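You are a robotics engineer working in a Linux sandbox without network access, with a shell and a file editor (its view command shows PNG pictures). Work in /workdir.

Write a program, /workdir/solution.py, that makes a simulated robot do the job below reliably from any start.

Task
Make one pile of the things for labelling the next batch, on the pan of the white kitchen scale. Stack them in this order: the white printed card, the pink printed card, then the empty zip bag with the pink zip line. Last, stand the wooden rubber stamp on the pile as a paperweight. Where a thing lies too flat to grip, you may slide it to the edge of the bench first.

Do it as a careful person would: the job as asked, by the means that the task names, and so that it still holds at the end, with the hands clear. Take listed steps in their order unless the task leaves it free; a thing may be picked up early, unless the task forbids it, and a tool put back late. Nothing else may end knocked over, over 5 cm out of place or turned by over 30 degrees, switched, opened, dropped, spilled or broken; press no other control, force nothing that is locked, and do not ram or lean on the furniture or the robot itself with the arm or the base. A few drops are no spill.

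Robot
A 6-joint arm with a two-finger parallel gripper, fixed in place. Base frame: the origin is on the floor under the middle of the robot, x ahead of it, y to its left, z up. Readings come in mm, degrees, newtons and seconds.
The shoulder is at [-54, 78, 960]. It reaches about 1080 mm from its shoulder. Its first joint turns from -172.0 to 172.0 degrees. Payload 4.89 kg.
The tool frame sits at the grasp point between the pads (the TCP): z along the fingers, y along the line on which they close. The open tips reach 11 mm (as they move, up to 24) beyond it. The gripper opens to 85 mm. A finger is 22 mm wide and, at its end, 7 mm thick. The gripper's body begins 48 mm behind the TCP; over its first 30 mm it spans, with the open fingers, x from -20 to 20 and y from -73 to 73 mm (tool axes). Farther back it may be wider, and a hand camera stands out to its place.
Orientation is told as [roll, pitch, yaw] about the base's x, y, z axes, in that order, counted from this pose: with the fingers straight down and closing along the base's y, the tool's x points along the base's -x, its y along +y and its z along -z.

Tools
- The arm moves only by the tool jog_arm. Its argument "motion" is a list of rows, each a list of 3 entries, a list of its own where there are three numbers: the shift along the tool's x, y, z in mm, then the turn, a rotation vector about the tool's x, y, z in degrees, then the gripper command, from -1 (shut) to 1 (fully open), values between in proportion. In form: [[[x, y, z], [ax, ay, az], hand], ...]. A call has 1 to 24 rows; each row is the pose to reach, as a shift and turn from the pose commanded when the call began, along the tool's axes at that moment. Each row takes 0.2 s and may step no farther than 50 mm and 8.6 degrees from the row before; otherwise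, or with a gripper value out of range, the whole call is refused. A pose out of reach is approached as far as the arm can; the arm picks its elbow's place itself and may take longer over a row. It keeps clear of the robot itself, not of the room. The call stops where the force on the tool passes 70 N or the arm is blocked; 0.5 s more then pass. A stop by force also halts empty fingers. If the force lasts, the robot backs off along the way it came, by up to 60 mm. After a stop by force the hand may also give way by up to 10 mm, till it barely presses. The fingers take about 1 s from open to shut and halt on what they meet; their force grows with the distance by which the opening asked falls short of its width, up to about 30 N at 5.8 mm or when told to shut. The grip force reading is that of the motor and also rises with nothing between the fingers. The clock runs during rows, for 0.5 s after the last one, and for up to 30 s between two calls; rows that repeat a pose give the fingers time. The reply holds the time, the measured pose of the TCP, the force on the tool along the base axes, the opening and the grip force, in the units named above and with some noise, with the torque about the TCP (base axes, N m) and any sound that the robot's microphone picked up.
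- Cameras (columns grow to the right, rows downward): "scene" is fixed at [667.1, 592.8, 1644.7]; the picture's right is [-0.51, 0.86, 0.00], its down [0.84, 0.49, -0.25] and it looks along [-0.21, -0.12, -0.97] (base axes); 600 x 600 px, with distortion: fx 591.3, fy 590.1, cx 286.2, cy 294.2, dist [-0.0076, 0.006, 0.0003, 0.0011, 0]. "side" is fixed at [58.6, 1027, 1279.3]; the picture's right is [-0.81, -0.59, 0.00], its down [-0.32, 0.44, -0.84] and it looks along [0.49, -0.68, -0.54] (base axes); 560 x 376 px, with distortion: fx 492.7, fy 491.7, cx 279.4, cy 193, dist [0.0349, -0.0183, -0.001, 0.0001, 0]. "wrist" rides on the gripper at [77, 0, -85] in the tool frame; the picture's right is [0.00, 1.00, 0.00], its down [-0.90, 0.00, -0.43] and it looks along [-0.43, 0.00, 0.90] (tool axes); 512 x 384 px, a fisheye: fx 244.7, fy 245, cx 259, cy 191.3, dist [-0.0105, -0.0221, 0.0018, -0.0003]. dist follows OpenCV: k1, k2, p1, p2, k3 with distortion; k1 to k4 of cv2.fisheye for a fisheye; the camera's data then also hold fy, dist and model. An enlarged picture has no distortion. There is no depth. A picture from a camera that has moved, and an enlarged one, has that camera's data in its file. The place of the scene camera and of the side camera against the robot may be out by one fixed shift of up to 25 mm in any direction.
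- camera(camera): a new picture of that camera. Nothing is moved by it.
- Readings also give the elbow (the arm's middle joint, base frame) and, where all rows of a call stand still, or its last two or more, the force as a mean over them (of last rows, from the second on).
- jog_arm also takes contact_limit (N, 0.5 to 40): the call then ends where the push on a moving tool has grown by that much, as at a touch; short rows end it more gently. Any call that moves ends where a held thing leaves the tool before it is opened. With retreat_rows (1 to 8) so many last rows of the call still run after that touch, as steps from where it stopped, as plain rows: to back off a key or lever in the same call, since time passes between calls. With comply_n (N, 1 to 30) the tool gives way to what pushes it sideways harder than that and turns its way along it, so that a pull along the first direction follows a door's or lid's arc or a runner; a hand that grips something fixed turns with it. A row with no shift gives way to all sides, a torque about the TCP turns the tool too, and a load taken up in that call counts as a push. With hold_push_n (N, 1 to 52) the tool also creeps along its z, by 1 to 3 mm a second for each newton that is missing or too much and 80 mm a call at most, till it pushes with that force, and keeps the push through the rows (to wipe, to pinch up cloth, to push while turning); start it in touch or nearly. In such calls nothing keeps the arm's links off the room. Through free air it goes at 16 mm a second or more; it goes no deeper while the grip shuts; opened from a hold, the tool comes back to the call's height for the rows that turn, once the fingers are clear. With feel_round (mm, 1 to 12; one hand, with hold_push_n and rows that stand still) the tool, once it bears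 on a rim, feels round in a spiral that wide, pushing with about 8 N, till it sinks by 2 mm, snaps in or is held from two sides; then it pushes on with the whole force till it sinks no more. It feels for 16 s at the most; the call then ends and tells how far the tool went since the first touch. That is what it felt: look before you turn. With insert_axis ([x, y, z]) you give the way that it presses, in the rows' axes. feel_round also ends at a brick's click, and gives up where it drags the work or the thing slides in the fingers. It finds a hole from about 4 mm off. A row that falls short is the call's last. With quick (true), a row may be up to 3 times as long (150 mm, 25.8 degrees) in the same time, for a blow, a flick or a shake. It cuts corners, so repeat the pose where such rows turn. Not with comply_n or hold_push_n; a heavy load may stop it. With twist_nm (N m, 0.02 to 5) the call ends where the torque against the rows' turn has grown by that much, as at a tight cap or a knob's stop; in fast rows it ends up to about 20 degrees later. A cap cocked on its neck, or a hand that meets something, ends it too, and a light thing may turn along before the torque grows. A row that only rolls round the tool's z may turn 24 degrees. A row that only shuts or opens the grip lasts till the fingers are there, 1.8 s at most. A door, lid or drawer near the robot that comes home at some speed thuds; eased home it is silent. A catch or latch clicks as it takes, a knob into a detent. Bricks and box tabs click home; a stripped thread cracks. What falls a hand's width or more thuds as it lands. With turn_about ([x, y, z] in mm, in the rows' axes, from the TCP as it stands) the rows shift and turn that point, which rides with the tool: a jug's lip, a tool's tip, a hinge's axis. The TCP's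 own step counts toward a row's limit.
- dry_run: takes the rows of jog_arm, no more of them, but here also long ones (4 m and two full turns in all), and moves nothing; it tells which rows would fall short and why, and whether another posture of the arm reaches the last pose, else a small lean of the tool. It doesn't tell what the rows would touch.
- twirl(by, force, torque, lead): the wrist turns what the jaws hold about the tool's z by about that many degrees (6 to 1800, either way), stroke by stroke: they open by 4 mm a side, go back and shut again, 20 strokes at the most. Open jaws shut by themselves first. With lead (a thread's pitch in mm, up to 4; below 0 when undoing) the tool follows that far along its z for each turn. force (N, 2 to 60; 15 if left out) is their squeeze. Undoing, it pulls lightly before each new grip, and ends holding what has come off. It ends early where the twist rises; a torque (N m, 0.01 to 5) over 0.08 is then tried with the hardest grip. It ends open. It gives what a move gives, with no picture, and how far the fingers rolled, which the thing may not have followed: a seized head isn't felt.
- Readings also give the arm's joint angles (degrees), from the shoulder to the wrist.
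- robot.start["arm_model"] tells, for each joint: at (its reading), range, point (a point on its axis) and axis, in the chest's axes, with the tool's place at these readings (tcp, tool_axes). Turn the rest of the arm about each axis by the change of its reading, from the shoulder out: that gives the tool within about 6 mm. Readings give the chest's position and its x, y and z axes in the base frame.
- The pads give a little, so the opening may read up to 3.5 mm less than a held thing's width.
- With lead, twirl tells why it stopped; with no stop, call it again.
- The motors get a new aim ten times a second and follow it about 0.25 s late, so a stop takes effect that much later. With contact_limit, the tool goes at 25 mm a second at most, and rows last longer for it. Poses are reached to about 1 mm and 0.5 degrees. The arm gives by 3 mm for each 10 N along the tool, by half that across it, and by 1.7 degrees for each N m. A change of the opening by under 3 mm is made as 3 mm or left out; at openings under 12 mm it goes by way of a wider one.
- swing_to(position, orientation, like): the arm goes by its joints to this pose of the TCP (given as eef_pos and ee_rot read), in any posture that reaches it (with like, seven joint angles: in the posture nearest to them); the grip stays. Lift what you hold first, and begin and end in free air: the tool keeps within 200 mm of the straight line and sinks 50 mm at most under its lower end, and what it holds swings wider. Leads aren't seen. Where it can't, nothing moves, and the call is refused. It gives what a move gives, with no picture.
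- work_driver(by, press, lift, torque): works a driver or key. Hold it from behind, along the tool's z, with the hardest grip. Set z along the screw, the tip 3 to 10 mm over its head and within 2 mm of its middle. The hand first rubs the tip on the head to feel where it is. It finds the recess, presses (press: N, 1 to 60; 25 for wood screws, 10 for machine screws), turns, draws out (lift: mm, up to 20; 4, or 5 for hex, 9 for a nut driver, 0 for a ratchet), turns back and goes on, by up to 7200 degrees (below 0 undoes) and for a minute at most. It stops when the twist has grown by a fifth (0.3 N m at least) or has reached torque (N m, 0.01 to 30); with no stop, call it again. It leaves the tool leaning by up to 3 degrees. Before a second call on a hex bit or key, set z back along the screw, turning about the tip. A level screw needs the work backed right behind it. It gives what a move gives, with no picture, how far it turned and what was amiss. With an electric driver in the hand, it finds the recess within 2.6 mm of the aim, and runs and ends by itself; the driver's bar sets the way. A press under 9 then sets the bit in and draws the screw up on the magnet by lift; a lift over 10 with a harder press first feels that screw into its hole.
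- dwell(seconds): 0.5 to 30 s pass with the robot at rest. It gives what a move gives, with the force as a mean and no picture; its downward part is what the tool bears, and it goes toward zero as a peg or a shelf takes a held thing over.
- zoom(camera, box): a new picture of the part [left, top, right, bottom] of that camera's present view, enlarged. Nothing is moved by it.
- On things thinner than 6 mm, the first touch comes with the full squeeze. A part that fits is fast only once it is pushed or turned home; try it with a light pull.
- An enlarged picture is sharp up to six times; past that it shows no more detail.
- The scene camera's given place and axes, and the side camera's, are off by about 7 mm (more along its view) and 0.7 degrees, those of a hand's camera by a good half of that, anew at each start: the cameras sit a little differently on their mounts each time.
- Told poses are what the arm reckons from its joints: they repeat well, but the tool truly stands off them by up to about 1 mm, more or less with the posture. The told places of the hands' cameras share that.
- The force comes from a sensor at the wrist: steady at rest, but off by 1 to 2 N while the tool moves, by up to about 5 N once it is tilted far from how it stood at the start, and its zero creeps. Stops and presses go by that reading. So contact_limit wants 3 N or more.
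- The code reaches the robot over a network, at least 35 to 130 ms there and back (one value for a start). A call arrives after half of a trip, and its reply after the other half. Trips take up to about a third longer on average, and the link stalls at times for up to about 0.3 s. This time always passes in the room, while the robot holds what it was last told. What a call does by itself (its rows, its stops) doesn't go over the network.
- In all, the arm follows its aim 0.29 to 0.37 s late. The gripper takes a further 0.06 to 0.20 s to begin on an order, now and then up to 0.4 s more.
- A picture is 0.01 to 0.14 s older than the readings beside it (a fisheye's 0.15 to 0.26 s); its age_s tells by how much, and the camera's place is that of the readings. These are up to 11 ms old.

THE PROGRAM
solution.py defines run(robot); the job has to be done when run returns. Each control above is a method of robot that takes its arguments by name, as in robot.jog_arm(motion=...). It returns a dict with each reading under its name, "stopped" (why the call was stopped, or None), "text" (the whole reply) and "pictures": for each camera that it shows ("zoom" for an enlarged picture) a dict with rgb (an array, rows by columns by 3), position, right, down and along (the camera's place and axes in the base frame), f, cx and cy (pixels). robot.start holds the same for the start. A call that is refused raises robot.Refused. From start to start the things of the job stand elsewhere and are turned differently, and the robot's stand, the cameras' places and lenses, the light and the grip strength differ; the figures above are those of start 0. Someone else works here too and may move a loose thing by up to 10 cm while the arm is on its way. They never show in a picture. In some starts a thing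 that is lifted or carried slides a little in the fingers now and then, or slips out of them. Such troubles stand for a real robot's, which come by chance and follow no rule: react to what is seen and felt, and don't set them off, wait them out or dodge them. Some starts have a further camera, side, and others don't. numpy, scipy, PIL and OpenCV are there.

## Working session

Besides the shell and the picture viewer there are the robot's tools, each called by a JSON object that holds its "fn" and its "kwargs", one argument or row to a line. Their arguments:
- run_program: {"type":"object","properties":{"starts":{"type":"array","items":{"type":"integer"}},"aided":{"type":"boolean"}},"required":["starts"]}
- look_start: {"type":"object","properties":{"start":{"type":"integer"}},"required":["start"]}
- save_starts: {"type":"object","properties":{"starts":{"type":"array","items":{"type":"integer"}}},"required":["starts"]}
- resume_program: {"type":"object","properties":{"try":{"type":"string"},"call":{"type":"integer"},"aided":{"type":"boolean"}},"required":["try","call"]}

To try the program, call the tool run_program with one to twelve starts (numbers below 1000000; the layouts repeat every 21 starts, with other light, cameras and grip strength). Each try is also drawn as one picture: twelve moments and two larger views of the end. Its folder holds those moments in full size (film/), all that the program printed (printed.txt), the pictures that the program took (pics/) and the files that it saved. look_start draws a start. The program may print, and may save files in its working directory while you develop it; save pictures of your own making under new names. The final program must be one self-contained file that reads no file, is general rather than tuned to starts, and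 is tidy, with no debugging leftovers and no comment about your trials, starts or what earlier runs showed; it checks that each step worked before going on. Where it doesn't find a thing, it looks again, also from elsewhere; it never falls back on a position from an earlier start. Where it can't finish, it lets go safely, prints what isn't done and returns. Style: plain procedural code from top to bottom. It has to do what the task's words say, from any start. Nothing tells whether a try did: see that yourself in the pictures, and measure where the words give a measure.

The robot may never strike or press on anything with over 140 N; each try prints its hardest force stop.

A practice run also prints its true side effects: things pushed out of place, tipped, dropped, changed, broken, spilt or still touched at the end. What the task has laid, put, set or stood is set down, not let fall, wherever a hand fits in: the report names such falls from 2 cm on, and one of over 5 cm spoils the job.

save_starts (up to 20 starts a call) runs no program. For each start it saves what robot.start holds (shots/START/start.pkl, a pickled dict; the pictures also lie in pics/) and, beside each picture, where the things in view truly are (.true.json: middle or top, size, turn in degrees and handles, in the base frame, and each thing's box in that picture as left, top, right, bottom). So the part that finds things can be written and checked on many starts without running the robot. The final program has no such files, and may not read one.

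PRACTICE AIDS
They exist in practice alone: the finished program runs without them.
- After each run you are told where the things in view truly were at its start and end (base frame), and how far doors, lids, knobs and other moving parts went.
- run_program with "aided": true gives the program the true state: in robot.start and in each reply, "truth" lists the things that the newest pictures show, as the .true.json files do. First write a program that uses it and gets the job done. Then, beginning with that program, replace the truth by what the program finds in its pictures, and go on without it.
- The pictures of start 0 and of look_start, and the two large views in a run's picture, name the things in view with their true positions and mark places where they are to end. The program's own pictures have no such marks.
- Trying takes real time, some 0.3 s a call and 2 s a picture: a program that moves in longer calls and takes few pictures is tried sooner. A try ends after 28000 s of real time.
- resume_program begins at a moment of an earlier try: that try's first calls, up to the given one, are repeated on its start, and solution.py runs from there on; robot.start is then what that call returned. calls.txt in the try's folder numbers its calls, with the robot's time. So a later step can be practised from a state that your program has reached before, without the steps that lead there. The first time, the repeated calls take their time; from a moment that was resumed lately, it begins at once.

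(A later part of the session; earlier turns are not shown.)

{"fn": "run_program", "kwargs": {
  "starts": [105,106,107,108,109,110,111,112,113,114,115],
  "aided": false
}}

```text
start 105: the program ran to its end; ended at 189 s after 101 calls; force stops 0; side effects: none; picture: runs/028_start105/film.png
truly, at the start (base frame, mm): spare white card middle [490.0, 660.0, 722.0], its own corners [[429.0, 618.0, 720.0], [556.0, 627.0, 720.0], [551.0, 702.0, 720.0], [424.0, 693.0, 720.0]], 100% lying open; kitchen scale pan top [773.0, 495.0, 738.0], turned -90.0 degrees; batch card middle [490.0, 560.0, 722.0], its own corners [[427.0, 522.0, 720.0], [553.0, 522.0, 720.0], [553.0, 598.0, 720.0], [427.0, 598.0, 720.0]], 100% lying open; large zip bag middle [508.0, 780.0, 721.0], its own corners [[574.0, 740.0, 721.0], [571.0, 825.0, 721.0], [446.0, 820.0, 720.0], [449.0, 735.0, 720.0]], 100% lying open; rubber stamp middle [524.0, 339.0, 759.0], turned -33.0 degrees; kitchen scale tare button middle [669.0, 440.0, 739.0], slid to -0.0 (shut 0.0, open 2.0); mixed cracker bag middle [682.0, 188.0, 908.0], turned -110.0 degrees
truly, at the end (base frame, mm): spare white card middle [774.0, 495.0, 739.0], its own corners [[710.0, 457.0, 739.0], [837.0, 456.0, 738.0], [838.0, 532.0, 738.0], [711.0, 533.0, 738.0]], 100% lying open; kitchen scale pan top [773.0, 495.0, 738.0], turned -90.0 degrees; batch card middle [777.0, 495.0, 739.0], its own corners [[713.0, 457.0, 739.0], [840.0, 457.0, 739.0], [841.0, 533.0, 739.0], [714.0, 533.0, 739.0]], 100% lying open; large zip bag middle [768.0, 495.0, 740.0], its own corners [[833.0, 453.0, 740.0], [833.0, 538.0, 741.0], [708.0, 537.0, 739.0], [708.0, 453.0, 740.0]], 100% lying open; rubber stamp middle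 [777.0, 499.0, 779.0], turned -25.0 degrees; kitchen scale middle [755.0, 495.0, 729.0], turned -90.0 degrees; kitchen scale tare button middle [669.0, 440.0, 739.0], slid to -0.0 (shut 0.0, open 2.0); spoon middle [755.0, 620.0, 729.0], turned 178.0 degrees; mixed cracker bag middle [750.0, 232.0, 887.0], turned -167.0 degrees; small yellow bowl middle [965.0, 475.0, 744.0], turned 0.0 degrees; mixed cracker bag middle [729.0, 224.0, 827.0], turned -142.0 degrees; cream cracker middle [956.0, 635.0, 727.0], turned 180.0 degrees; red cracker middle [968.0, 615.0, 727.0], turned -120.0 degrees; mixed cracker bag middle [794.0, 220.0, 820.0], turned 154.0 degrees; mixed cracker bag middle [724.0, 187.0, 914.0], turned -171.0 degrees; orange cracker middle [968.0, 655.0, 727.0], turned 120.0 degrees
truly, parts that move: kitchen scale tare button slides from 0 (shut) to 2 (open) mm: -0 at the start, -0 to -0 on the way, -0 at the end; sealer timer dial turns from -120 (shut) to 120 (open) degrees: -85.7 at the start, -85.7 to -85.7 on the way, -85.7 at the end; sealer arm turns from -22 (shut) to 0 (open) degrees: -22 at the start, -22 to -22 on the way, -22 at the end
Done: the white card, the pink card and the zip bag lie on the pan, under the stamp.

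start 106: the program ran to its end; ended at 170 s after 90 calls; force stops 0; side effects: none; picture: runs/028_start106/film.png
truly, at the start (base frame, mm): spare white card middle [540.0, 560.0, 722.0], its own corners [[479.0, 518.0, 720.0], [606.0, 527.0, 720.0], [601.0, 602.0, 720.0], [474.0, 593.0, 720.0]], 100% lying open; kitchen scale pan top [823.0, 395.0, 738.0], turned -90.0 degrees; batch card middle [540.0, 460.0, 722.0], its own corners [[477.0, 422.0, 720.0], [603.0, 422.0, 720.0], [603.0, 498.0, 720.0], [477.0, 498.0, 720.0]], 100% lying open; large zip bag middle [558.0, 680.0, 721.0], its own corners [[624.0, 640.0, 721.0], [621.0, 725.0, 721.0], [496.0, 720.0, 720.0], [499.0, 635.0, 720.0]], 100% lying open; rubber stamp middle [513.0, 246.0, 759.0], turned 26.0 degrees; mixed cracker bag middle [732.0, 88.0, 908.0], turned -110.0 degrees; mixed cracker bag middle [724.0, 81.0, 851.0], turned -123.0 degrees; mixed cracker bag middle [774.0, 87.0, 914.0], turned -171.0 degrees; mixed cracker bag middle [713.0, 21.0, 886.0], turned -76.0 degrees; mixed cracker bag middle [800.0, 132.0, 887.0], turned -167.0 degrees; mixed cracker bag middle [779.0, 124.0, 827.0], turned -142.0 degrees; mixed cracker bag middle [772.0, -3.0, 918.0], turned 154.0 degrees; mixed cracker bag middle [724.0, 8.0, 821.0], turned -83.0 degrees; mixed cracker bag middle [824.0, 85.0, 859.0], turned -36.0 degrees; mixed cracker bag middle [747.0, 103.0, 770.0], turned -136.0 degrees; mixed cracker bag middle [836.0, 91.0, 891.0], turned 18.0 degrees
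truly, at the end (base frame, mm): spare white card middle [824.0, 396.0, 739.0], its own corners [[761.0, 358.0, 739.0], [888.0, 358.0, 738.0], [888.0, 434.0, 738.0], [761.0, 433.0, 738.0]], 100% lying open; kitchen scale pan top [823.0, 395.0, 738.0], turned -90.0 degrees; batch card middle [827.0, 395.0, 739.0], its own corners [[763.0, 357.0, 739.0], [890.0, 358.0, 739.0], [890.0, 434.0, 739.0], [763.0, 433.0, 739.0]], 100% lying open; large zip bag middle [819.0, 397.0, 740.0], its own corners [[884.0, 357.0, 740.0], [882.0, 442.0, 740.0], [757.0, 438.0, 740.0], [759.0, 353.0, 740.0]], 100% lying open; rubber stamp middle [823.0, 396.0, 779.0], turned 26.0 degrees; kitchen scale middle [805.0, 395.0, 729.0], turned -90.0 degrees; kitchen scale tare button middle [719.0, 340.0, 739.0], slid to -0.0 (shut 0.0, open 2.0); spoon middle [805.0, 520.0, 729.0], turned 178.0 degrees; small yellow bowl middle [1015.0, 375.0, 744.0], turned 0.0 degrees; mixed cracker bag middle [800.0, 132.0, 887.0], turned -167.0 degrees; mixed cracker bag middle [871.0, 119.0, 890.0], turned 145.0 degrees; mixed cracker bag middle [779.0, 124.0, 827.0], turned -142.0 degrees; cream cracker middle [1006.0, 535.0, 727.0], turned 180.0 degrees; red cracker middle [1018.0, 515.0, 727.0], turned -120.0 degrees; mixed cracker bag middle [844.0, 120.0, 820.0], turned 154.0 degrees; orange cracker middle [1018.0, 555.0, 727.0], turned 120.0 degrees
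truly, parts that move: sealer timer dial turns from -120 (shut) to 120 (open) degrees: -85.7 at the start, -85.7 to -85.7 on the way, -85.7 at the end; sealer arm turns from -22 (shut) to 0 (open) degrees: -22 at the start, -22 to -22 on the way, -22 at the end; kitchen scale tare button slides from 0 (shut) to 2 (open) mm: -0 at the start, -0 to -0 on the way, -0 at the end
Done: the white card, the pink card and the zip bag lie on the pan, under the stamp.

start 107: the program ran to its end; ended at 163 s after 90 calls; force stops 0; side effects: none; picture: runs/028_start107/film.png
truly, at the start (base frame, mm): spare white card middle [490.0, 560.0, 722.0], its own corners [[429.0, 518.0, 720.0], [556.0, 527.0, 720.0], [551.0, 602.0, 720.0], [424.0, 593.0, 720.0]], 100% lying open; kitchen scale pan top [773.0, 395.0, 738.0], turned -90.0 degrees; batch card middle [490.0, 460.0, 722.0], its own corners [[427.0, 422.0, 720.0], [553.0, 422.0, 720.0], [553.0, 498.0, 720.0], [427.0, 498.0, 720.0]], 100% lying open; large zip bag middle [508.0, 680.0, 721.0], its own corners [[574.0, 640.0, 721.0], [571.0, 725.0, 721.0], [446.0, 720.0, 720.0], [449.0, 635.0, 720.0]], 100% lying open; rubber stamp middle [583.0, 294.0, 759.0], turned 79.0 degrees
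truly, at the end (base frame, mm): spare white card middle [774.0, 396.0, 739.0], its own corners [[711.0, 357.0, 739.0], [838.0, 359.0, 738.0], [837.0, 435.0, 738.0], [710.0, 433.0, 738.0]], 100% lying open; kitchen scale pan top [773.0, 395.0, 738.0], turned -90.0 degrees; batch card middle [776.0, 394.0, 739.0], its own corners [[712.0, 357.0, 739.0], [839.0, 356.0, 739.0], [840.0, 431.0, 739.0], [713.0, 433.0, 739.0]], 100% lying open; large zip bag middle [771.0, 395.0, 740.0], its own corners [[836.0, 353.0, 740.0], [835.0, 438.0, 740.0], [710.0, 437.0, 740.0], [711.0, 352.0, 740.0]], 100% lying open; rubber stamp middle [775.0, 396.0, 779.0], turned 77.0 degrees; kitchen scale middle [755.0, 395.0, 729.0], turned -90.0 degrees; kitchen scale tare button middle [669.0, 340.0, 739.0], slid to -0.0 (shut 0.0, open 2.0); spoon middle [755.0, 520.0, 729.0], turned 178.0 degrees; small yellow bowl middle [965.0, 375.0, 744.0], turned 0.0 degrees; mixed cracker bag middle [750.0, 132.0, 887.0], turned -167.0 degrees; mixed cracker bag middle [821.0, 119.0, 890.0], turned 145.0 degrees; cream cracker middle [956.0, 535.0, 727.0], turned 180.0 degrees; mixed cracker bag middle [729.0, 124.0, 827.0], turned -142.0 degrees; red cracker middle [968.0, 515.0, 727.0], turned -120.0 degrees; mixed cracker bag middle [794.0, 120.0, 820.0], turned 154.0 degrees; orange cracker middle [968.0, 555.0, 727.0], turned 120.0 degrees
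truly, parts that move: sealer arm turns from -22 (shut) to 0 (open) degrees: -22 at the start, -22 to -22 on the way, -22 at the end; sealer timer dial turns from -120 (shut) to 120 (open) degrees: -85.7 at the start, -85.7 to -85.7 on the way, -85.7 at the end; kitchen scale tare button slides from 0 (shut) to 2 (open) mm: -0 at the start, -0 to -0 on the way, -0 at the end
Done: the white card, the pink card and the zip bag lie on the pan, under the stamp.

start 108: the program ran to its end; ended at 173 s after 93 calls; force stops 0; side effects: none; picture: runs/028_start108/film.png
truly, at the start (base frame, mm): spare white card middle [490.0, 610.0, 722.0], its own corners [[429.0, 568.0, 720.0], [556.0, 577.0, 720.0], [551.0, 652.0, 720.0], [424.0, 643.0, 720.0]], 100% lying open; kitchen scale pan top [773.0, 445.0, 738.0], turned -90.0 degrees; batch card middle [490.0, 510.0, 722.0], its own corners [[427.0, 472.0, 720.0], [553.0, 472.0, 720.0], [553.0, 548.0, 720.0], [427.0, 548.0, 720.0]], 100% lying open; large zip bag middle [508.0, 730.0, 721.0], its own corners [[574.0, 690.0, 721.0], [571.0, 775.0, 721.0], [446.0, 770.0, 720.0], [449.0, 685.0, 720.0]], 100% lying open; rubber stamp middle [471.0, 101.0, 759.0], turned 129.0 degrees; mixed cracker bag middle [663.0, 71.0, 886.0], turned -76.0 degrees; mixed cracker bag middle [674.0, 58.0, 821.0], turned -83.0 degrees; mixed cracker bag middle [709.0, 10.0, 873.0], turned -40.0 degrees; mixed cracker bag middle [692.0, 107.0, 860.0], turned -78.0 degrees; mixed cracker bag middle [722.0, 47.0, 918.0], turned 154.0 degrees; mixed cracker bag middle [720.0, 79.0, 908.0], turned -90.0 degrees; mixed cracker bag middle [682.0, 138.0, 908.0], turned -110.0 degrees; mixed cracker bag middle [674.0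, 131.0, 851.0], turned -123.0 degrees; mixed cracker bag middle [724.0, 6.0, 823.0], turned -24.0 degrees; mixed cracker bag middle [671.0, 98.0, 770.0], turned -97.0 degrees; mixed cracker bag middle [723.0, 97.0, 818.0], turned -142.0 degrees
truly, at the end (base frame, mm): spare white card middle [774.0, 445.0, 739.0], its own corners [[711.0, 406.0, 739.0], [838.0, 407.0, 738.0], [838.0, 483.0, 738.0], [711.0, 482.0, 738.0]], 100% lying open; kitchen scale pan top [773.0, 445.0, 738.0], turned -90.0 degrees; batch card middle [778.0, 445.0, 739.0], its own corners [[714.0, 406.0, 739.0], [841.0, 407.0, 739.0], [841.0, 483.0, 739.0], [714.0, 482.0, 739.0]], 100% lying open; large zip bag middle [774.0, 443.0, 740.0], its own corners [[839.0, 400.0, 739.0], [839.0, 485.0, 740.0], [714.0, 486.0, 740.0], [714.0, 401.0, 740.0]], 100% lying open; rubber stamp middle [775.0, 445.0, 779.0], turned 132.0 degrees; kitchen scale middle [755.0, 445.0, 729.0], turned -90.0 degrees; kitchen scale tare button middle [669.0, 390.0, 739.0], slid to -0.0 (shut 0.0, open 2.0); spoon middle [755.0, 570.0, 729.0], turned 178.0 degrees; small yellow bowl middle [965.0, 425.0, 744.0], turned 0.0 degrees; mixed cracker bag middle [750.0, 182.0, 887.0], turned -167.0 degrees; mixed cracker bag middle [821.0, 169.0, 890.0], turned 145.0 degrees; mixed cracker bag middle [729.0, 174.0, 827.0], turned -142.0 degrees; cream cracker middle [956.0, 585.0, 727.0], turned 180.0 degrees; red cracker middle [968.0, 565.0, 727.0], turned -120.0 degrees; mixed cracker bag middle [794.0, 170.0, 820.0], turned 154.0 degrees; orange cracker middle [968.0, 605.0, 727.0], turned 120.0 degrees
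truly, parts that move: sealer timer dial turns from -120 (shut) to 120 (open) degrees: -85.7 at the start, -85.7 to -85.7 on the way, -85.7 at the end; sealer arm turns from -22 (shut) to 0 (open) degrees: -22 at the start, -22 to -22 on the way, -22 at the end; kitchen scale tare button slides from 0 (shut) to 2 (open) mm: -0 at the start, -0 to -0 on the way, -0 at the end
Done: the white card, the pink card and the zip bag lie on the pan, under the stamp.

start 109: the program ran to its end; ended at 165 s after 90 calls; force stops 0; side effects: none; picture: runs/028_start109/film.png
truly, at the start (base frame, mm): spare white card middle [440.0, 610.0, 722.0], its own corners [[379.0, 568.0, 720.0], [506.0, 577.0, 720.0], [501.0, 652.0, 720.0], [374.0, 643.0, 720.0]], 100% lying open; kitchen scale pan top [723.0, 445.0, 738.0], turned -90.0 degrees; batch card middle [440.0, 510.0, 722.0], its own corners [[377.0, 472.0, 720.0], [503.0, 472.0, 720.0], [503.0, 548.0, 720.0], [377.0, 548.0, 720.0]], 100% lying open; large zip bag middle [458.0, 730.0, 721.0], its own corners [[524.0, 690.0, 721.0], [521.0, 775.0, 721.0], [396.0, 770.0, 720.0], [399.0, 685.0, 720.0]], 100% lying open; rubber stamp middle [407.0, 330.0, 759.0], turned 118.0 degrees; mixed cracker bag middle [613.0, 71.0, 886.0], turned -76.0 degrees; mixed cracker bag middle [632.0, 138.0, 908.0], turned -110.0 degrees; mixed cracker bag middle [624.0, 58.0, 821.0], turned -83.0 degrees; mixed cracker bag middle [642.0, 107.0, 860.0], turned -78.0 degrees; mixed cracker bag middle [624.0, 131.0, 851.0], turned -123.0 degrees; mixed cracker bag middle [659.0, 10.0, 873.0], turned -40.0 degrees; mixed cracker bag middle [674.0, 137.0, 914.0], turned -171.0 degrees; mixed cracker bag middle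 [674.0, 6.0, 823.0], turned -24.0 degrees; mixed cracker bag middle [621.0, 98.0, 770.0], turned -97.0 degrees; mixed cracker bag middle [673.0, 97.0, 818.0], turned -142.0 degrees; mixed cracker bag middle [659.0, 34.0, 754.0], turned 60.0 degrees
truly, at the end (base frame, mm): spare white card middle [728.0, 445.0, 739.0], its own corners [[664.0, 407.0, 739.0], [791.0, 407.0, 738.0], [792.0, 483.0, 738.0], [665.0, 483.0, 738.0]], 100% lying open; kitchen scale pan top [723.0, 445.0, 738.0], turned -90.0 degrees; batch card middle [725.0, 446.0, 739.0], its own corners [[662.0, 408.0, 739.0], [789.0, 409.0, 739.0], [789.0, 485.0, 739.0], [662.0, 484.0, 739.0]], 100% lying open; large zip bag middle [717.0, 445.0, 740.0], its own corners [[781.0, 402.0, 740.0], [781.0, 487.0, 741.0], [657.0, 487.0, 739.0], [656.0, 403.0, 740.0]], 100% lying open; rubber stamp middle [724.0, 444.0, 779.0], turned 116.0 degrees; kitchen scale middle [705.0, 445.0, 729.0], turned -90.0 degrees; kitchen scale tare button middle [619.0, 390.0, 739.0], slid to -0.0 (shut 0.0, open 2.0); spoon middle [705.0, 570.0, 729.0], turned 178.0 degrees; small yellow bowl middle [915.0, 425.0, 744.0], turned 0.0 degrees; mixed cracker bag middle [700.0, 182.0, 887.0], turned -167.0 degrees; mixed cracker bag middle [771.0, 169.0, 890.0], turned 145.0 degrees; mixed cracker bag middle [679.0, 174.0, 827.0], turned -142.0 degrees; cream cracker middle [906.0, 585.0, 727.0], turned 180.0 degrees; red cracker middle [918.0, 565.0, 727.0], turned -120.0 degrees; mixed cracker bag middle [744.0, 170.0, 820.0], turned 154.0 degrees; mixed cracker bag middle [674.0, 137.0, 914.0], turned -171.0 degrees
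truly, parts that move: sealer timer dial turns from -120 (shut) to 120 (open) degrees: -85.7 at the start, -85.7 to -85.7 on the way, -85.7 at the end; sealer arm turns from -22 (shut) to 0 (open) degrees: -22 at the start, -22 to -22 on the way, -22 at the end; kitchen scale tare button slides from 0 (shut) to 2 (open) mm: -0 at the start, -0 to -0 on the way, -0 at the end
Done: the white card, the pink card and the zip bag lie on the pan, under the stamp.

start 110: the program ran to its end; ended at 201 s after 112 calls; force stops 0; side effects: none; picture: runs/028_start110/film.png
truly, at the start (base frame, mm): spare white card middle [490.0, 560.0, 722.0], its own corners [[429.0, 518.0, 720.0], [556.0, 527.0, 720.0], [551.0, 602.0, 720.0], [424.0, 593.0, 720.0]], 100% lying open; kitchen scale pan top [773.0, 395.0, 738.0], turned -90.0 degrees; batch card middle [490.0, 460.0, 722.0], its own corners [[427.0, 422.0, 720.0], [553.0, 422.0, 720.0], [553.0, 498.0, 720.0], [427.0, 498.0, 720.0]], 100% lying open; large zip bag middle [508.0, 680.0, 721.0], its own corners [[574.0, 640.0, 721.0], [571.0, 725.0, 721.0], [446.0, 720.0, 720.0], [449.0, 635.0, 720.0]], 100% lying open; rubber stamp middle [495.0, 220.0, 759.0], turned -40.0 degrees; kitchen scale tare button middle [669.0, 340.0, 739.0], slid to -0.0 (shut 0.0, open 2.0); spoon middle [755.0, 520.0, 729.0], turned 178.0 degrees; kitchen scale middle [755.0, 395.0, 729.0], turned -90.0 degrees; mixed cracker bag middle [682.0, 88.0, 908.0], turned -110.0 degrees; mixed cracker bag middle [750.0, 132.0, 887.0], turned -167.0 degrees; mixed cracker bag middle [724.0, 87.0, 914.0], turned -171.0 degrees; mixed cracker bag middle [674.0, 81.0, 851.0], turned -123.0 degrees; mixed cracker bag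 middle [729.0, 124.0, 827.0], turned -142.0 degrees
truly, at the end (base frame, mm): spare white card middle [772.0, 394.0, 739.0], its own corners [[709.0, 355.0, 739.0], [836.0, 356.0, 738.0], [836.0, 432.0, 738.0], [709.0, 431.0, 738.0]], 100% lying open; kitchen scale pan top [773.0, 395.0, 738.0], turned -90.0 degrees; batch card middle [772.0, 395.0, 739.0], its own corners [[708.0, 357.0, 739.0], [835.0, 356.0, 739.0], [836.0, 432.0, 739.0], [709.0, 433.0, 739.0]], 100% lying open; large zip bag middle [767.0, 395.0, 740.0], its own corners [[831.0, 352.0, 740.0], [832.0, 437.0, 740.0], [707.0, 439.0, 740.0], [706.0, 354.0, 740.0]], 100% lying open; rubber stamp middle [774.0, 396.0, 779.0], turned -85.0 degrees; kitchen scale middle [755.0, 395.0, 729.0], turned -90.0 degrees; kitchen scale tare button middle [669.0, 340.0, 739.0], slid to -0.0 (shut 0.0, open 2.0); spoon middle [755.0, 520.0, 729.0], turned 178.0 degrees; small yellow bowl middle [965.0, 375.0, 744.0], turned 0.0 degrees; mixed cracker bag middle [750.0, 132.0, 887.0], turned -167.0 degrees; mixed cracker bag middle [729.0, 124.0, 827.0], turned -142.0 degrees; mixed cracker bag middle [821.0, 119.0, 890.0], turned 145.0 degrees; cream cracker middle [956.0, 535.0, 727.0], turned 180.0 degrees; red cracker middle [968.0, 515.0, 727.0], turned -120.0 degrees; mixed cracker bag middle [794.0, 120.0, 820.0], turned 154.0 degrees; mixed cracker bag middle [724.0, 87.0, 914.0], turned -171.0 degrees
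truly, parts that move: kitchen scale tare button slides from 0 (shut) to 2 (open) mm: -0 at the start, -0 to -0 on the way, -0 at the end; sealer arm turns from -22 (shut) to 0 (open) degrees: -22 at the start, -22 to -22 on the way, -22 at the end; sealer timer dial turns from -120 (shut) to 120 (open) degrees: -85.7 at the start, -85.7 to -85.7 on the way, -85.7 at the end
Done: the white card, the pink card and the zip bag lie on the pan, under the stamp.

start 111: the program ran to its end; ended at 170 s after 91 calls; force stops 0; side effects: none; picture: runs/028_start111/film.png
truly, at the start (base frame, mm): spare white card middle [440.0, 610.0, 722.0], its own corners [[379.0, 568.0, 720.0], [506.0, 577.0, 720.0], [501.0, 652.0, 720.0], [374.0, 643.0, 720.0]], 100% lying open; kitchen scale pan top [723.0, 445.0, 738.0], turned -90.0 degrees; batch card middle [440.0, 510.0, 722.0], its own corners [[377.0, 472.0, 720.0], [503.0, 472.0, 720.0], [503.0, 548.0, 720.0], [377.0, 548.0, 720.0]], 100% lying open; large zip bag middle [458.0, 730.0, 721.0], its own corners [[524.0, 690.0, 721.0], [521.0, 775.0, 721.0], [396.0, 770.0, 720.0], [399.0, 685.0, 720.0]], 100% lying open; rubber stamp middle [384.0, 262.0, 759.0], turned -38.0 degrees; mixed cracker bag middle [632.0, 138.0, 908.0], turned -110.0 degrees; mixed cracker bag middle [674.0, 137.0, 914.0], turned -171.0 degrees; mixed cracker bag middle [624.0, 131.0, 851.0], turned -123.0 degrees; mixed cracker bag middle [700.0, 182.0, 887.0], turned -167.0 degrees; mixed cracker bag middle [613.0, 71.0, 886.0], turned -76.0 degrees; mixed cracker bag middle [642.0, 107.0, 860.0], turned -78.0 degrees; mixed cracker bag middle [670.0, 79.0, 908.0], turned -90.0 degrees; mixed cracker bag middle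 [679.0, 174.0, 827.0], turned -142.0 degrees; mixed cracker bag middle [679.0, 84.0, 889.0], turned 152.0 degrees; mixed cracker bag middle [672.0, 47.0, 918.0], turned 154.0 degrees; mixed cracker bag middle [736.0, 141.0, 891.0], turned 18.0 degrees
truly, at the end (base frame, mm): spare white card middle [725.0, 446.0, 739.0], its own corners [[662.0, 407.0, 739.0], [789.0, 410.0, 738.0], [787.0, 486.0, 738.0], [661.0, 483.0, 738.0]], 100% lying open; kitchen scale pan top [723.0, 445.0, 738.0], turned -90.0 degrees; batch card middle [725.0, 447.0, 739.0], its own corners [[661.0, 409.0, 739.0], [788.0, 408.0, 739.0], [788.0, 484.0, 739.0], [661.0, 485.0, 739.0]], 100% lying open; large zip bag middle [720.0, 445.0, 740.0], its own corners [[785.0, 403.0, 740.0], [785.0, 488.0, 741.0], [660.0, 487.0, 740.0], [660.0, 402.0, 740.0]], 100% lying open; rubber stamp middle [723.0, 446.0, 779.0], turned -42.0 degrees; kitchen scale middle [705.0, 445.0, 729.0], turned -90.0 degrees; kitchen scale tare button middle [619.0, 390.0, 739.0], slid to -0.0 (shut 0.0, open 2.0); spoon middle [705.0, 570.0, 729.0], turned 178.0 degrees; small yellow bowl middle [915.0, 425.0, 744.0], turned 0.0 degrees; mixed cracker bag middle [700.0, 182.0, 887.0], turned -167.0 degrees; mixed cracker bag middle [771.0, 169.0, 890.0], turned 145.0 degrees; mixed cracker bag middle [679.0, 174.0, 827.0], turned -142.0 degrees; cream cracker middle [906.0, 585.0, 727.0], turned 180.0 degrees; red cracker middle [918.0, 565.0, 727.0], turned -120.0 degrees; mixed cracker bag middle [744.0, 170.0, 820.0], turned 154.0 degrees; mixed cracker bag middle [674.0, 137.0, 914.0], turned -171.0 degrees
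truly, parts that move: sealer timer dial turns from -120 (shut) to 120 (open) degrees: -85.7 at the start, -85.7 to -85.7 on the way, -85.7 at the end; sealer arm turns from -22 (shut) to 0 (open) degrees: -22 at the start, -22 to -22 on the way, -22 at the end; kitchen scale tare button slides from 0 (shut) to 2 (open) mm: -0 at the start, -0 to -0 on the way, -0 at the end
Done: the white card, the pink card and the zip bag lie on the pan, under the stamp.

start 112: the program ran to its end; ended at 162 s after 90 calls; force stops 0; side effects: none; picture: runs/028_start112/film.png
truly, at the start (base frame, mm): spare white card middle [540.0, 560.0, 722.0], its own corners [[479.0, 518.0, 720.0], [606.0, 527.0, 720.0], [601.0, 602.0, 720.0], [474.0, 593.0, 720.0]], 100% lying open; kitchen scale pan top [823.0, 395.0, 738.0], turned -90.0 degrees; batch card middle [540.0, 460.0, 722.0], its own corners [[477.0, 422.0, 720.0], [603.0, 422.0, 720.0], [603.0, 498.0, 720.0], [477.0, 498.0, 720.0]], 100% lying open; large zip bag middle [558.0, 680.0, 721.0], its own corners [[624.0, 640.0, 721.0], [621.0, 725.0, 721.0], [496.0, 720.0, 720.0], [499.0, 635.0, 720.0]], 100% lying open; rubber stamp middle [668.0, 264.0, 759.0], turned -131.0 degrees; kitchen scale tare button middle [719.0, 340.0, 739.0], slid to -0.0 (shut 0.0, open 2.0); mixed cracker bag middle [732.0, 88.0, 908.0], turned -110.0 degrees; mixed cracker bag middle [724.0, 81.0, 851.0], turned -123.0 degrees; mixed cracker bag middle [774.0, 87.0, 914.0], turned -171.0 degrees; mixed cracker bag middle [800.0, 132.0, 887.0], turned -167.0 degrees
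truly, at the end (base frame, mm): spare white card middle [823.0, 390.0, 739.0], its own corners [[760.0, 351.0, 739.0], [887.0, 353.0, 738.0], [886.0, 429.0, 738.0], [759.0, 427.0, 738.0]], 100% lying open; kitchen scale pan top [823.0, 395.0, 738.0], turned -90.0 degrees; batch card middle [826.0, 391.0, 739.0], its own corners [[763.0, 352.0, 739.0], [890.0, 354.0, 739.0], [889.0, 430.0, 739.0], [762.0, 428.0, 739.0]], 100% lying open; large zip bag middle [818.0, 391.0, 740.0], its own corners [[882.0, 347.0, 740.0], [884.0, 432.0, 741.0], [759.0, 434.0, 740.0], [758.0, 349.0, 740.0]], 100% lying open; rubber stamp middle [823.0, 397.0, 779.0], turned -131.0 degrees; kitchen scale middle [805.0, 395.0, 729.0], turned -90.0 degrees; kitchen scale tare button middle [719.0, 340.0, 739.0], slid to -0.0 (shut 0.0, open 2.0); spoon middle [805.0, 520.0, 729.0], turned 178.0 degrees; small yellow bowl middle [1015.0, 375.0, 744.0], turned 0.0 degrees; mixed cracker bag middle [800.0, 132.0, 887.0], turned -167.0 degrees; mixed cracker bag middle [871.0, 119.0, 890.0], turned 145.0 degrees; mixed cracker bag middle [779.0, 124.0, 827.0], turned -142.0 degrees; cream cracker middle [1006.0, 535.0, 727.0], turned 180.0 degrees; red cracker middle [1018.0, 515.0, 727.0], turned -120.0 degrees; mixed cracker bag middle [844.0, 120.0, 820.0], turned 154.0 degrees; orange cracker middle [1018.0, 555.0, 727.0], turned 120.0 degrees
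truly, parts that move: kitchen scale tare button slides from 0 (shut) to 2 (open) mm: -0 at the start, -0 to -0 on the way, -0 at the end; sealer timer dial turns from -120 (shut) to 120 (open) degrees: -85.7 at the start, -85.7 to -85.7 on the way, -85.7 at the end; sealer arm turns from -22 (shut) to 0 (open) degrees: -22 at the start, -22 to -22 on the way, -22 at the end
Done: the white card, the pink card and the zip bag lie on the pan, under the stamp.

start 113: the program ran to its end; ended at 164 s after 90 calls; force stops 0; side effects: none; picture: runs/028_start113/film.png
truly, at the start (base frame, mm): spare white card middle [440.0, 560.0, 722.0], its own corners [[379.0, 518.0, 720.0], [506.0, 527.0, 720.0], [501.0, 602.0, 720.0], [374.0, 593.0, 720.0]], 100% lying open; kitchen scale pan top [723.0, 395.0, 738.0], turned -90.0 degrees; batch card middle [440.0, 460.0, 722.0], its own corners [[377.0, 422.0, 720.0], [503.0, 422.0, 720.0], [503.0, 498.0, 720.0], [377.0, 498.0, 720.0]], 100% lying open; large zip bag middle [458.0, 680.0, 721.0], its own corners [[524.0, 640.0, 721.0], [521.0, 725.0, 721.0], [396.0, 720.0, 720.0], [399.0, 635.0, 720.0]], 100% lying open; rubber stamp middle [490.0, 212.0, 759.0], turned 175.0 degrees; mixed cracker bag middle [672.0, -3.0, 918.0], turned 154.0 degrees; mixed cracker bag middle [613.0, 21.0, 886.0], turned -76.0 degrees; mixed cracker bag middle [670.0, 29.0, 908.0], turned -90.0 degrees; mixed cracker bag middle [632.0, 88.0, 908.0], turned -110.0 degrees; mixed cracker bag middle [674.0, 87.0, 914.0], turned -171.0 degrees; mixed cracker bag middle [679.0, 34.0, 889.0], turned 152.0 degrees; mixed cracker bag middle [642.0, 57.0, 860.0], turned -78.0 degrees; mixed cracker bag middle [659.0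, -40.0, 873.0], turned -40.0 degrees; mixed cracker bag middle [624.0, 81.0, 851.0], turned -123.0 degrees; mixed cracker bag middle [721.0, 8.0, 907.0], turned 4.0 degrees; mixed cracker bag middle [723.0, -51.0, 900.0], turned 60.0 degrees
truly, at the end (base frame, mm): spare white card middle [726.0, 395.0, 739.0], its own corners [[663.0, 356.0, 739.0], [790.0, 358.0, 738.0], [789.0, 434.0, 738.0], [662.0, 432.0, 738.0]], 100% lying open; kitchen scale pan top [723.0, 395.0, 738.0], turned -90.0 degrees; batch card middle [725.0, 397.0, 739.0], its own corners [[662.0, 358.0, 739.0], [789.0, 359.0, 739.0], [788.0, 435.0, 739.0], [661.0, 434.0, 739.0]], 100% lying open; large zip bag middle [718.0, 396.0, 740.0], its own corners [[783.0, 354.0, 740.0], [782.0, 439.0, 740.0], [657.0, 438.0, 740.0], [658.0, 353.0, 740.0]], 100% lying open; rubber stamp middle [723.0, 395.0, 779.0], turned 177.0 degrees; kitchen scale middle [705.0, 395.0, 729.0], turned -90.0 degrees; kitchen scale tare button middle [619.0, 340.0, 739.0], slid to -0.0 (shut 0.0, open 2.0); spoon middle [705.0, 520.0, 729.0], turned 178.0 degrees; mixed cracker bag middle [700.0, 132.0, 887.0], turned -167.0 degrees; small yellow bowl middle [915.0, 375.0, 744.0], turned 0.0 degrees; mixed cracker bag middle [771.0, 119.0, 890.0], turned 145.0 degrees; mixed cracker bag middle [679.0, 124.0, 827.0], turned -142.0 degrees; cream cracker middle [906.0, 535.0, 727.0], turned 180.0 degrees; red cracker middle [918.0, 515.0, 727.0], turned -120.0 degrees; mixed cracker bag middle [744.0, 120.0, 820.0], turned 154.0 degrees; mixed cracker bag middle [674.0, 87.0, 914.0], turned -171.0 degrees
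truly, parts that move: sealer timer dial turns from -120 (shut) to 120 (open) degrees: -85.7 at the start, -85.7 to -85.7 on the way, -85.7 at the end; sealer arm turns from -22 (shut) to 0 (open) degrees: -22 at the start, -22 to -22 on the way, -22 at the end; kitchen scale tare button slides from 0 (shut) to 2 (open) mm: -0 at the start, -0 to -0 on the way, -0 at the end
Done: the white card, the pink card and the zip bag lie on the pan, under the stamp.

start 114: the program ran to its end; ended at 212 s after 113 calls; force stops 0; side effects: none; picture: runs/028_start114/film.png
truly, at the start (base frame, mm): spare white card middle [540.0, 560.0, 722.0], its own corners [[479.0, 518.0, 720.0], [606.0, 527.0, 720.0], [601.0, 602.0, 720.0], [474.0, 593.0, 720.0]], 100% lying open; kitchen scale pan top [823.0, 395.0, 738.0], turned -90.0 degrees; batch card middle [540.0, 460.0, 722.0], its own corners [[477.0, 422.0, 720.0], [603.0, 422.0, 720.0], [603.0, 498.0, 720.0], [477.0, 498.0, 720.0]], 100% lying open; large zip bag middle [558.0, 680.0, 721.0], its own corners [[624.0, 640.0, 721.0], [621.0, 725.0, 721.0], [496.0, 720.0, 720.0], [499.0, 635.0, 720.0]], 100% lying open; rubber stamp middle [568.0, 196.0, 759.0], turned 21.0 degrees; mixed cracker bag middle [732.0, 88.0, 908.0], turned -110.0 degrees; mixed cracker bag middle [724.0, 81.0, 851.0], turned -123.0 degrees; mixed cracker bag middle [713.0, 21.0, 886.0], turned -76.0 degrees; mixed cracker bag middle [774.0, 87.0, 914.0], turned -171.0 degrees; mixed cracker bag middle [742.0, 57.0, 860.0], turned -78.0 degrees; kitchen scale tare button middle [719.0, 340.0, 739.0], slid to -0.0 (shut 0.0, open 2.0); mixed cracker bag middle [800.0, 132.0, 887.0], turned -167.0 degrees; mixed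 cracker bag middle [779.0, 124.0, 827.0], turned -142.0 degrees; mixed cracker bag middle [747.0, 103.0, 770.0], turned -136.0 degrees; mixed cracker bag middle [770.0, 29.0, 908.0], turned -90.0 degrees; mixed cracker bag middle [721.0, 48.0, 770.0], turned -97.0 degrees
truly, at the end (base frame, mm): spare white card middle [823.0, 394.0, 739.0], its own corners [[759.0, 356.0, 739.0], [886.0, 355.0, 738.0], [887.0, 431.0, 738.0], [760.0, 432.0, 738.0]], 100% lying open; kitchen scale pan top [823.0, 395.0, 738.0], turned -90.0 degrees; batch card middle [826.0, 393.0, 739.0], its own corners [[763.0, 356.0, 739.0], [890.0, 355.0, 739.0], [890.0, 431.0, 739.0], [763.0, 432.0, 739.0]], 100% lying open; large zip bag middle [823.0, 394.0, 740.0], its own corners [[887.0, 352.0, 740.0], [887.0, 437.0, 740.0], [762.0, 436.0, 740.0], [763.0, 351.0, 740.0]], 100% lying open; rubber stamp middle [824.0, 395.0, 779.0], turned -83.0 degrees; kitchen scale middle [805.0, 395.0, 729.0], turned -90.0 degrees; kitchen scale tare button middle [719.0, 340.0, 739.0], slid to -0.0 (shut 0.0, open 2.0); spoon middle [805.0, 520.0, 729.0], turned 178.0 degrees; mixed cracker bag middle [800.0, 132.0, 887.0], turned -167.0 degrees; small yellow bowl middle [1015.0, 375.0, 744.0], turned 0.0 degrees; mixed cracker bag middle [779.0, 124.0, 827.0], turned -142.0 degrees; mixed cracker bag middle [871.0, 119.0, 890.0], turned 145.0 degrees; cream cracker middle [1006.0, 535.0, 727.0], turned 180.0 degrees; red cracker middle [1018.0, 515.0, 727.0], turned -120.0 degrees; mixed cracker bag middle [844.0, 120.0, 820.0], turned 154.0 degrees; mixed cracker bag middle [774.0, 87.0, 914.0], turned -171.0 degrees
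truly, parts that move: kitchen scale tare button slides from 0 (shut) to 2 (open) mm: -0 at the start, -0 to -0 on the way, -0 at the end; sealer timer dial turns from -120 (shut) to 120 (open) degrees: -85.7 at the start, -85.7 to -85.7 on the way, -85.7 at the end; sealer arm turns from -22 (shut) to 0 (open) degrees: -22 at the start, -22 to -22 on the way, -22 at the end
Done: the white card, the pink card and the zip bag lie on the pan, under the stamp.

start 115: the program ran to its end; ended at 164 s after 92 calls; force stops 0; side effects: none; picture: runs/028_start115/film.png
truly, at the start (base frame, mm): spare white card middle [490.0, 610.0, 722.0], its own corners [[429.0, 568.0, 720.0], [556.0, 577.0, 720.0], [551.0, 652.0, 720.0], [424.0, 643.0, 720.0]], 100% lying open; kitchen scale pan top [773.0, 445.0, 738.0], turned -90.0 degrees; batch card middle [490.0, 510.0, 722.0], its own corners [[427.0, 472.0, 720.0], [553.0, 472.0, 720.0], [553.0, 548.0, 720.0], [427.0, 548.0, 720.0]], 100% lying open; large zip bag middle [508.0, 730.0, 721.0], its own corners [[574.0, 690.0, 721.0], [571.0, 775.0, 721.0], [446.0, 770.0, 720.0], [449.0, 685.0, 720.0]], 100% lying open; rubber stamp middle [566.0, 133.0, 759.0], turned -55.0 degrees; kitchen scale tare button middle [669.0, 390.0, 739.0], slid to -0.0 (shut 0.0, open 2.0); spoon middle [755.0, 570.0, 729.0], turned 178.0 degrees; kitchen scale middle [755.0, 445.0, 729.0], turned -90.0 degrees; mixed cracker bag middle [682.0, 138.0, 908.0], turned -110.0 degrees; mixed cracker bag middle [674.0, 131.0, 851.0], turned -123.0 degrees; mixed cracker bag middle [750.0, 182.0, 887.0], turned -167.0 degrees; mixed cracker bag middle [729.0, 174.0, 827.0], turned -142.0 degrees; mixed cracker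 bag middle [724.0, 137.0, 914.0], turned -171.0 degrees; mixed cracker bag middle [697.0, 153.0, 770.0], turned -136.0 degrees
truly, at the end (base frame, mm): spare white card middle [773.0, 446.0, 739.0], its own corners [[710.0, 407.0, 739.0], [837.0, 408.0, 738.0], [836.0, 484.0, 738.0], [709.0, 483.0, 738.0]], 100% lying open; kitchen scale pan top [773.0, 445.0, 738.0], turned -90.0 degrees; batch card middle [774.0, 444.0, 739.0], its own corners [[709.0, 408.0, 739.0], [836.0, 404.0, 739.0], [838.0, 480.0, 739.0], [711.0, 483.0, 739.0]], 100% lying open; large zip bag middle [769.0, 446.0, 740.0], its own corners [[834.0, 404.0, 739.0], [833.0, 489.0, 740.0], [709.0, 488.0, 740.0], [710.0, 403.0, 740.0]], 100% lying open; rubber stamp middle [773.0, 445.0, 779.0], turned -59.0 degrees; kitchen scale middle [755.0, 445.0, 729.0], turned -90.0 degrees; kitchen scale tare button middle [669.0, 390.0, 739.0], slid to -0.0 (shut 0.0, open 2.0); spoon middle [755.0, 570.0, 729.0], turned 178.0 degrees; small yellow bowl middle [965.0, 425.0, 744.0], turned 0.0 degrees; mixed cracker bag middle [750.0, 182.0, 887.0], turned -167.0 degrees; mixed cracker bag middle [821.0, 169.0, 890.0], turned 145.0 degrees; mixed cracker bag middle [729.0, 174.0, 827.0], turned -142.0 degrees; cream cracker middle [956.0, 585.0, 727.0], turned 180.0 degrees; red cracker middle [968.0, 565.0, 727.0], turned -120.0 degrees; mixed cracker bag middle [794.0, 170.0, 820.0], turned 154.0 degrees; orange cracker middle [968.0, 605.0, 727.0], turned 120.0 degrees
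truly, parts that move: kitchen scale tare button slides from 0 (shut) to 2 (open) mm: -0 at the start, -0 to -0 on the way, -0 at the end; sealer timer dial turns from -120 (shut) to 120 (open) degrees: -85.7 at the start, -85.7 to -85.7 on the way, -85.7 at the end; sealer arm turns from -22 (shut) to 0 (open) degrees: -22 at the start, -22 to -22 on the way, -22 at the end
Done: the white card, the pink card and the zip bag lie on the pan, under the stamp.
```

View /workdir/runs/028_start110/film.png

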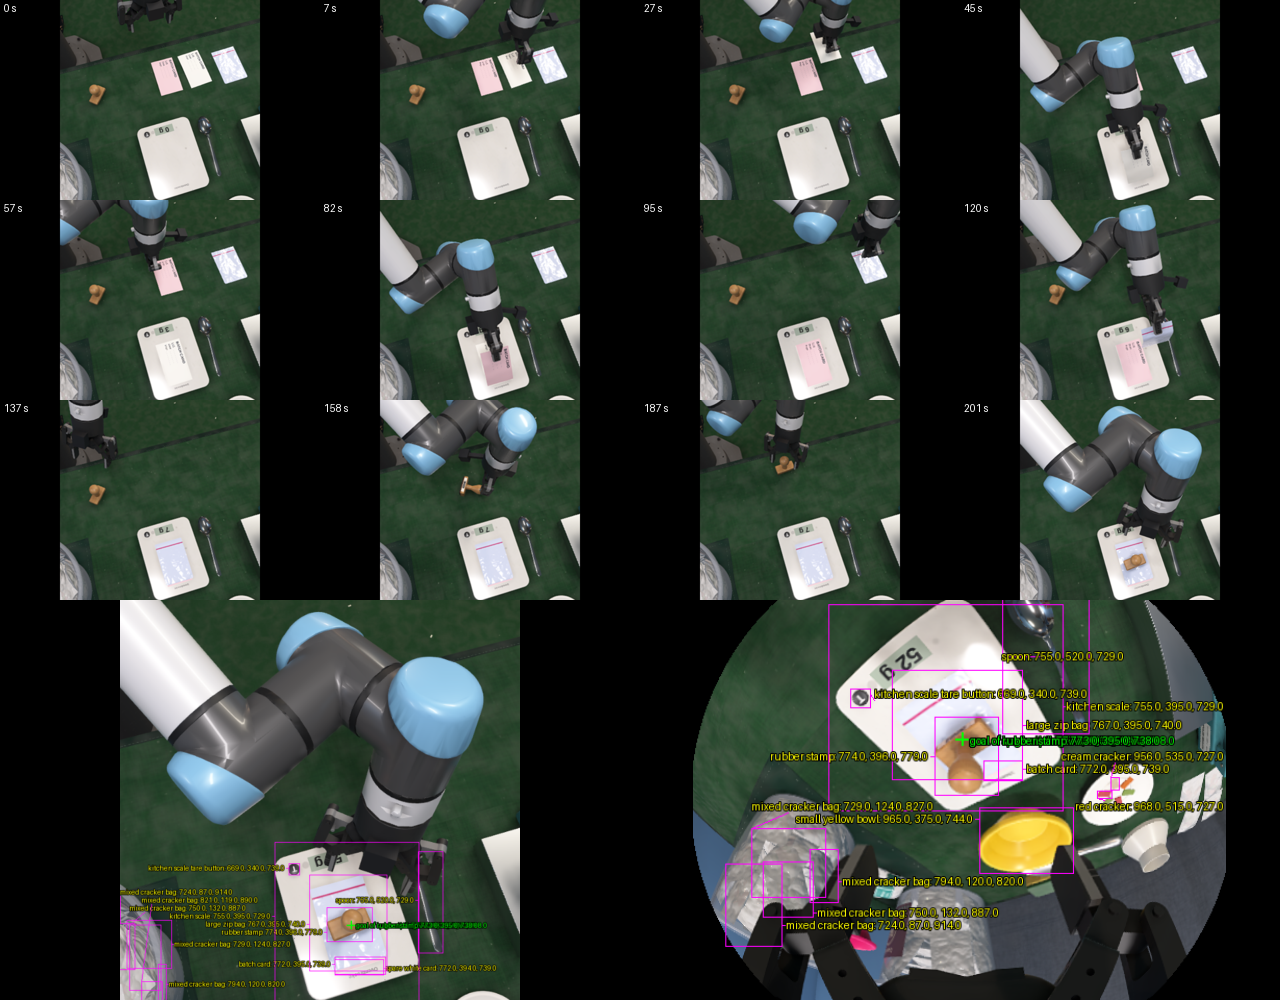

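```bash
cd /workdir; ls runs/028_start110; for s in 110 114; do echo == $s; tail -n 48 runs/028_start$s/calls.txt | cut -c1-170; done
```

```text
calls.txt
film
film.png
pics
printed.txt
solution.py
== 110
65 112.6 s jog_arm
66 114.6 s jog_arm
67 120.1 s jog_arm
68 121.9 s jog_arm
69 121.9 s camera
70 125.5 s jog_arm
71 129.7 s jog_arm
72 132.2 s jog_arm
73 132.2 s camera
74 132.4 s zoom
75 135.8 s jog_arm
76 137.1 s jog_arm
77 137.1 s camera
78 138.7 s jog_arm
79 138.7 s camera
80 139.9 s jog_arm
81 142.3 s jog_arm
82 144.2 s jog_arm
83 147.5 s jog_arm
84 149.8 s jog_arm
85 151.4 s jog_arm
86 152.4 s jog_arm
87 152.5 s camera
88 157.6 s jog_arm
89 157.7 s camera
90 163.9 s jog_arm
91 164.8 s jog_arm
92 166.8 s jog_arm
93 172.3 s jog_arm
94 173.5 s jog_arm
95 175.2 s jog_arm
96 177.2 s jog_arm
97 179.1 s jog_arm
98 181.3 s jog_arm
99 181.4 s camera
100 182.9 s jog_arm
101 183.0 s camera
102 184.1 s jog_arm
103 186.9 s jog_arm
104 188.9 s jog_arm
105 193.4 s jog_arm
106 193.4 s camera
107 194.4 s jog_arm
108 196.8 s jog_arm
109 198.7 s jog_arm
110 200.3 s jog_arm
111 201.4 s jog_arm
112 201.4 s camera
== 114
66 118.5 s jog_arm
67 124.1 s jog_arm
68 125.8 s jog_arm
69 125.9 s camera
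70 129.5 s jog_arm
71 133.8 s jog_arm
72 136.3 s jog_arm
73 136.4 s camera
74 136.6 s zoom
75 141.6 s jog_arm
76 141.7 s camera
77 143.9 s jog_arm
78 144.0 s camera
79 145.6 s jog_arm
80 145.7 s camera
81 146.9 s jog_arm
82 149.6 s jog_arm
83 151.5 s jog_arm
84 154.7 s jog_arm
85 157.0 s jog_arm
86 158.5 s jog_arm
87 160.1 s jog_arm
88 160.2 s camera
89 165.6 s jog_arm
90 165.6 s camera
91 171.9 s jog_arm
92 172.8 s jog_arm
93 174.7 s jog_arm
94 180.3 s jog_arm
95 183.4 s jog_arm
96 185.6 s jog_arm
97 187.5 s jog_arm
98 189.4 s jog_arm
99 191.8 s jog_arm
100 191.8 s camera
101 193.4 s jog_arm
102 193.5 s camera
103 194.7 s jog_arm
104 197.5 s jog_arm
105 199.6 s jog_arm
106 204.1 s jog_arm
107 204.2 s camera
108 205.2 s jog_arm
109 207.6 s jog_arm
110 209.5 s jog_arm
111 211.0 s jog_arm
112 212.2 s jog_arm
113 212.2 s camera
```

View /workdir/runs/028_start114/film.png

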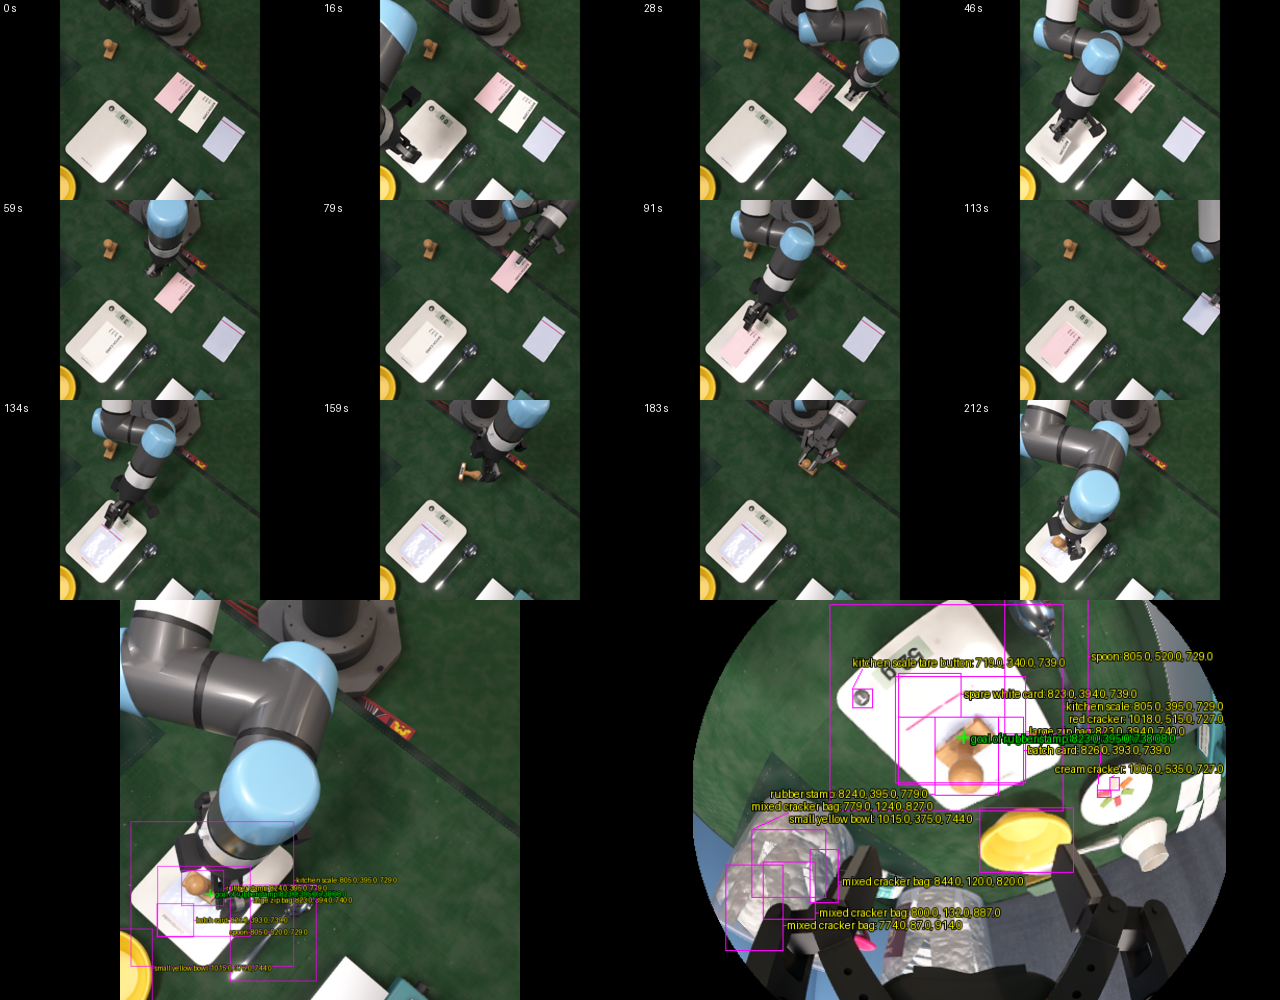

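```bash
cd /workdir && paste <(cut -c1-40 runs/028_start105/calls.txt) <(cut -c1-40 runs/028_start107/calls.txt) | column -t -s$'\t'; ls runs/028_start105/pics | grep png | tr '\n' ' '
```

```text
000_scene.png 000_side.png 000_wrist.png 001_scene.png 003_wrist.png 006_wrist.png 008_wrist.png 009_zoom.png 010_zoom.png 011_zoom.png 014_wrist.png 016_wrist.png 020_wrist.png 025_wrist.png 034_wrist.png 039_wrist.png 040_zoom.png 043_wrist.png 046_wrist.png 051_wrist.png 060_wrist.png 065_wrist.png 066_zoom.png 069_wrist.png 072_wrist.png 077_wrist.png 086_wrist.png 091_wrist.png 092_zoom.png 096_wrist.png 098_wrist.png 108_wrist.png 110_wrist.png 112_wrist.png 118_wrist.png 125_wrist.png bash: column: command not found
```

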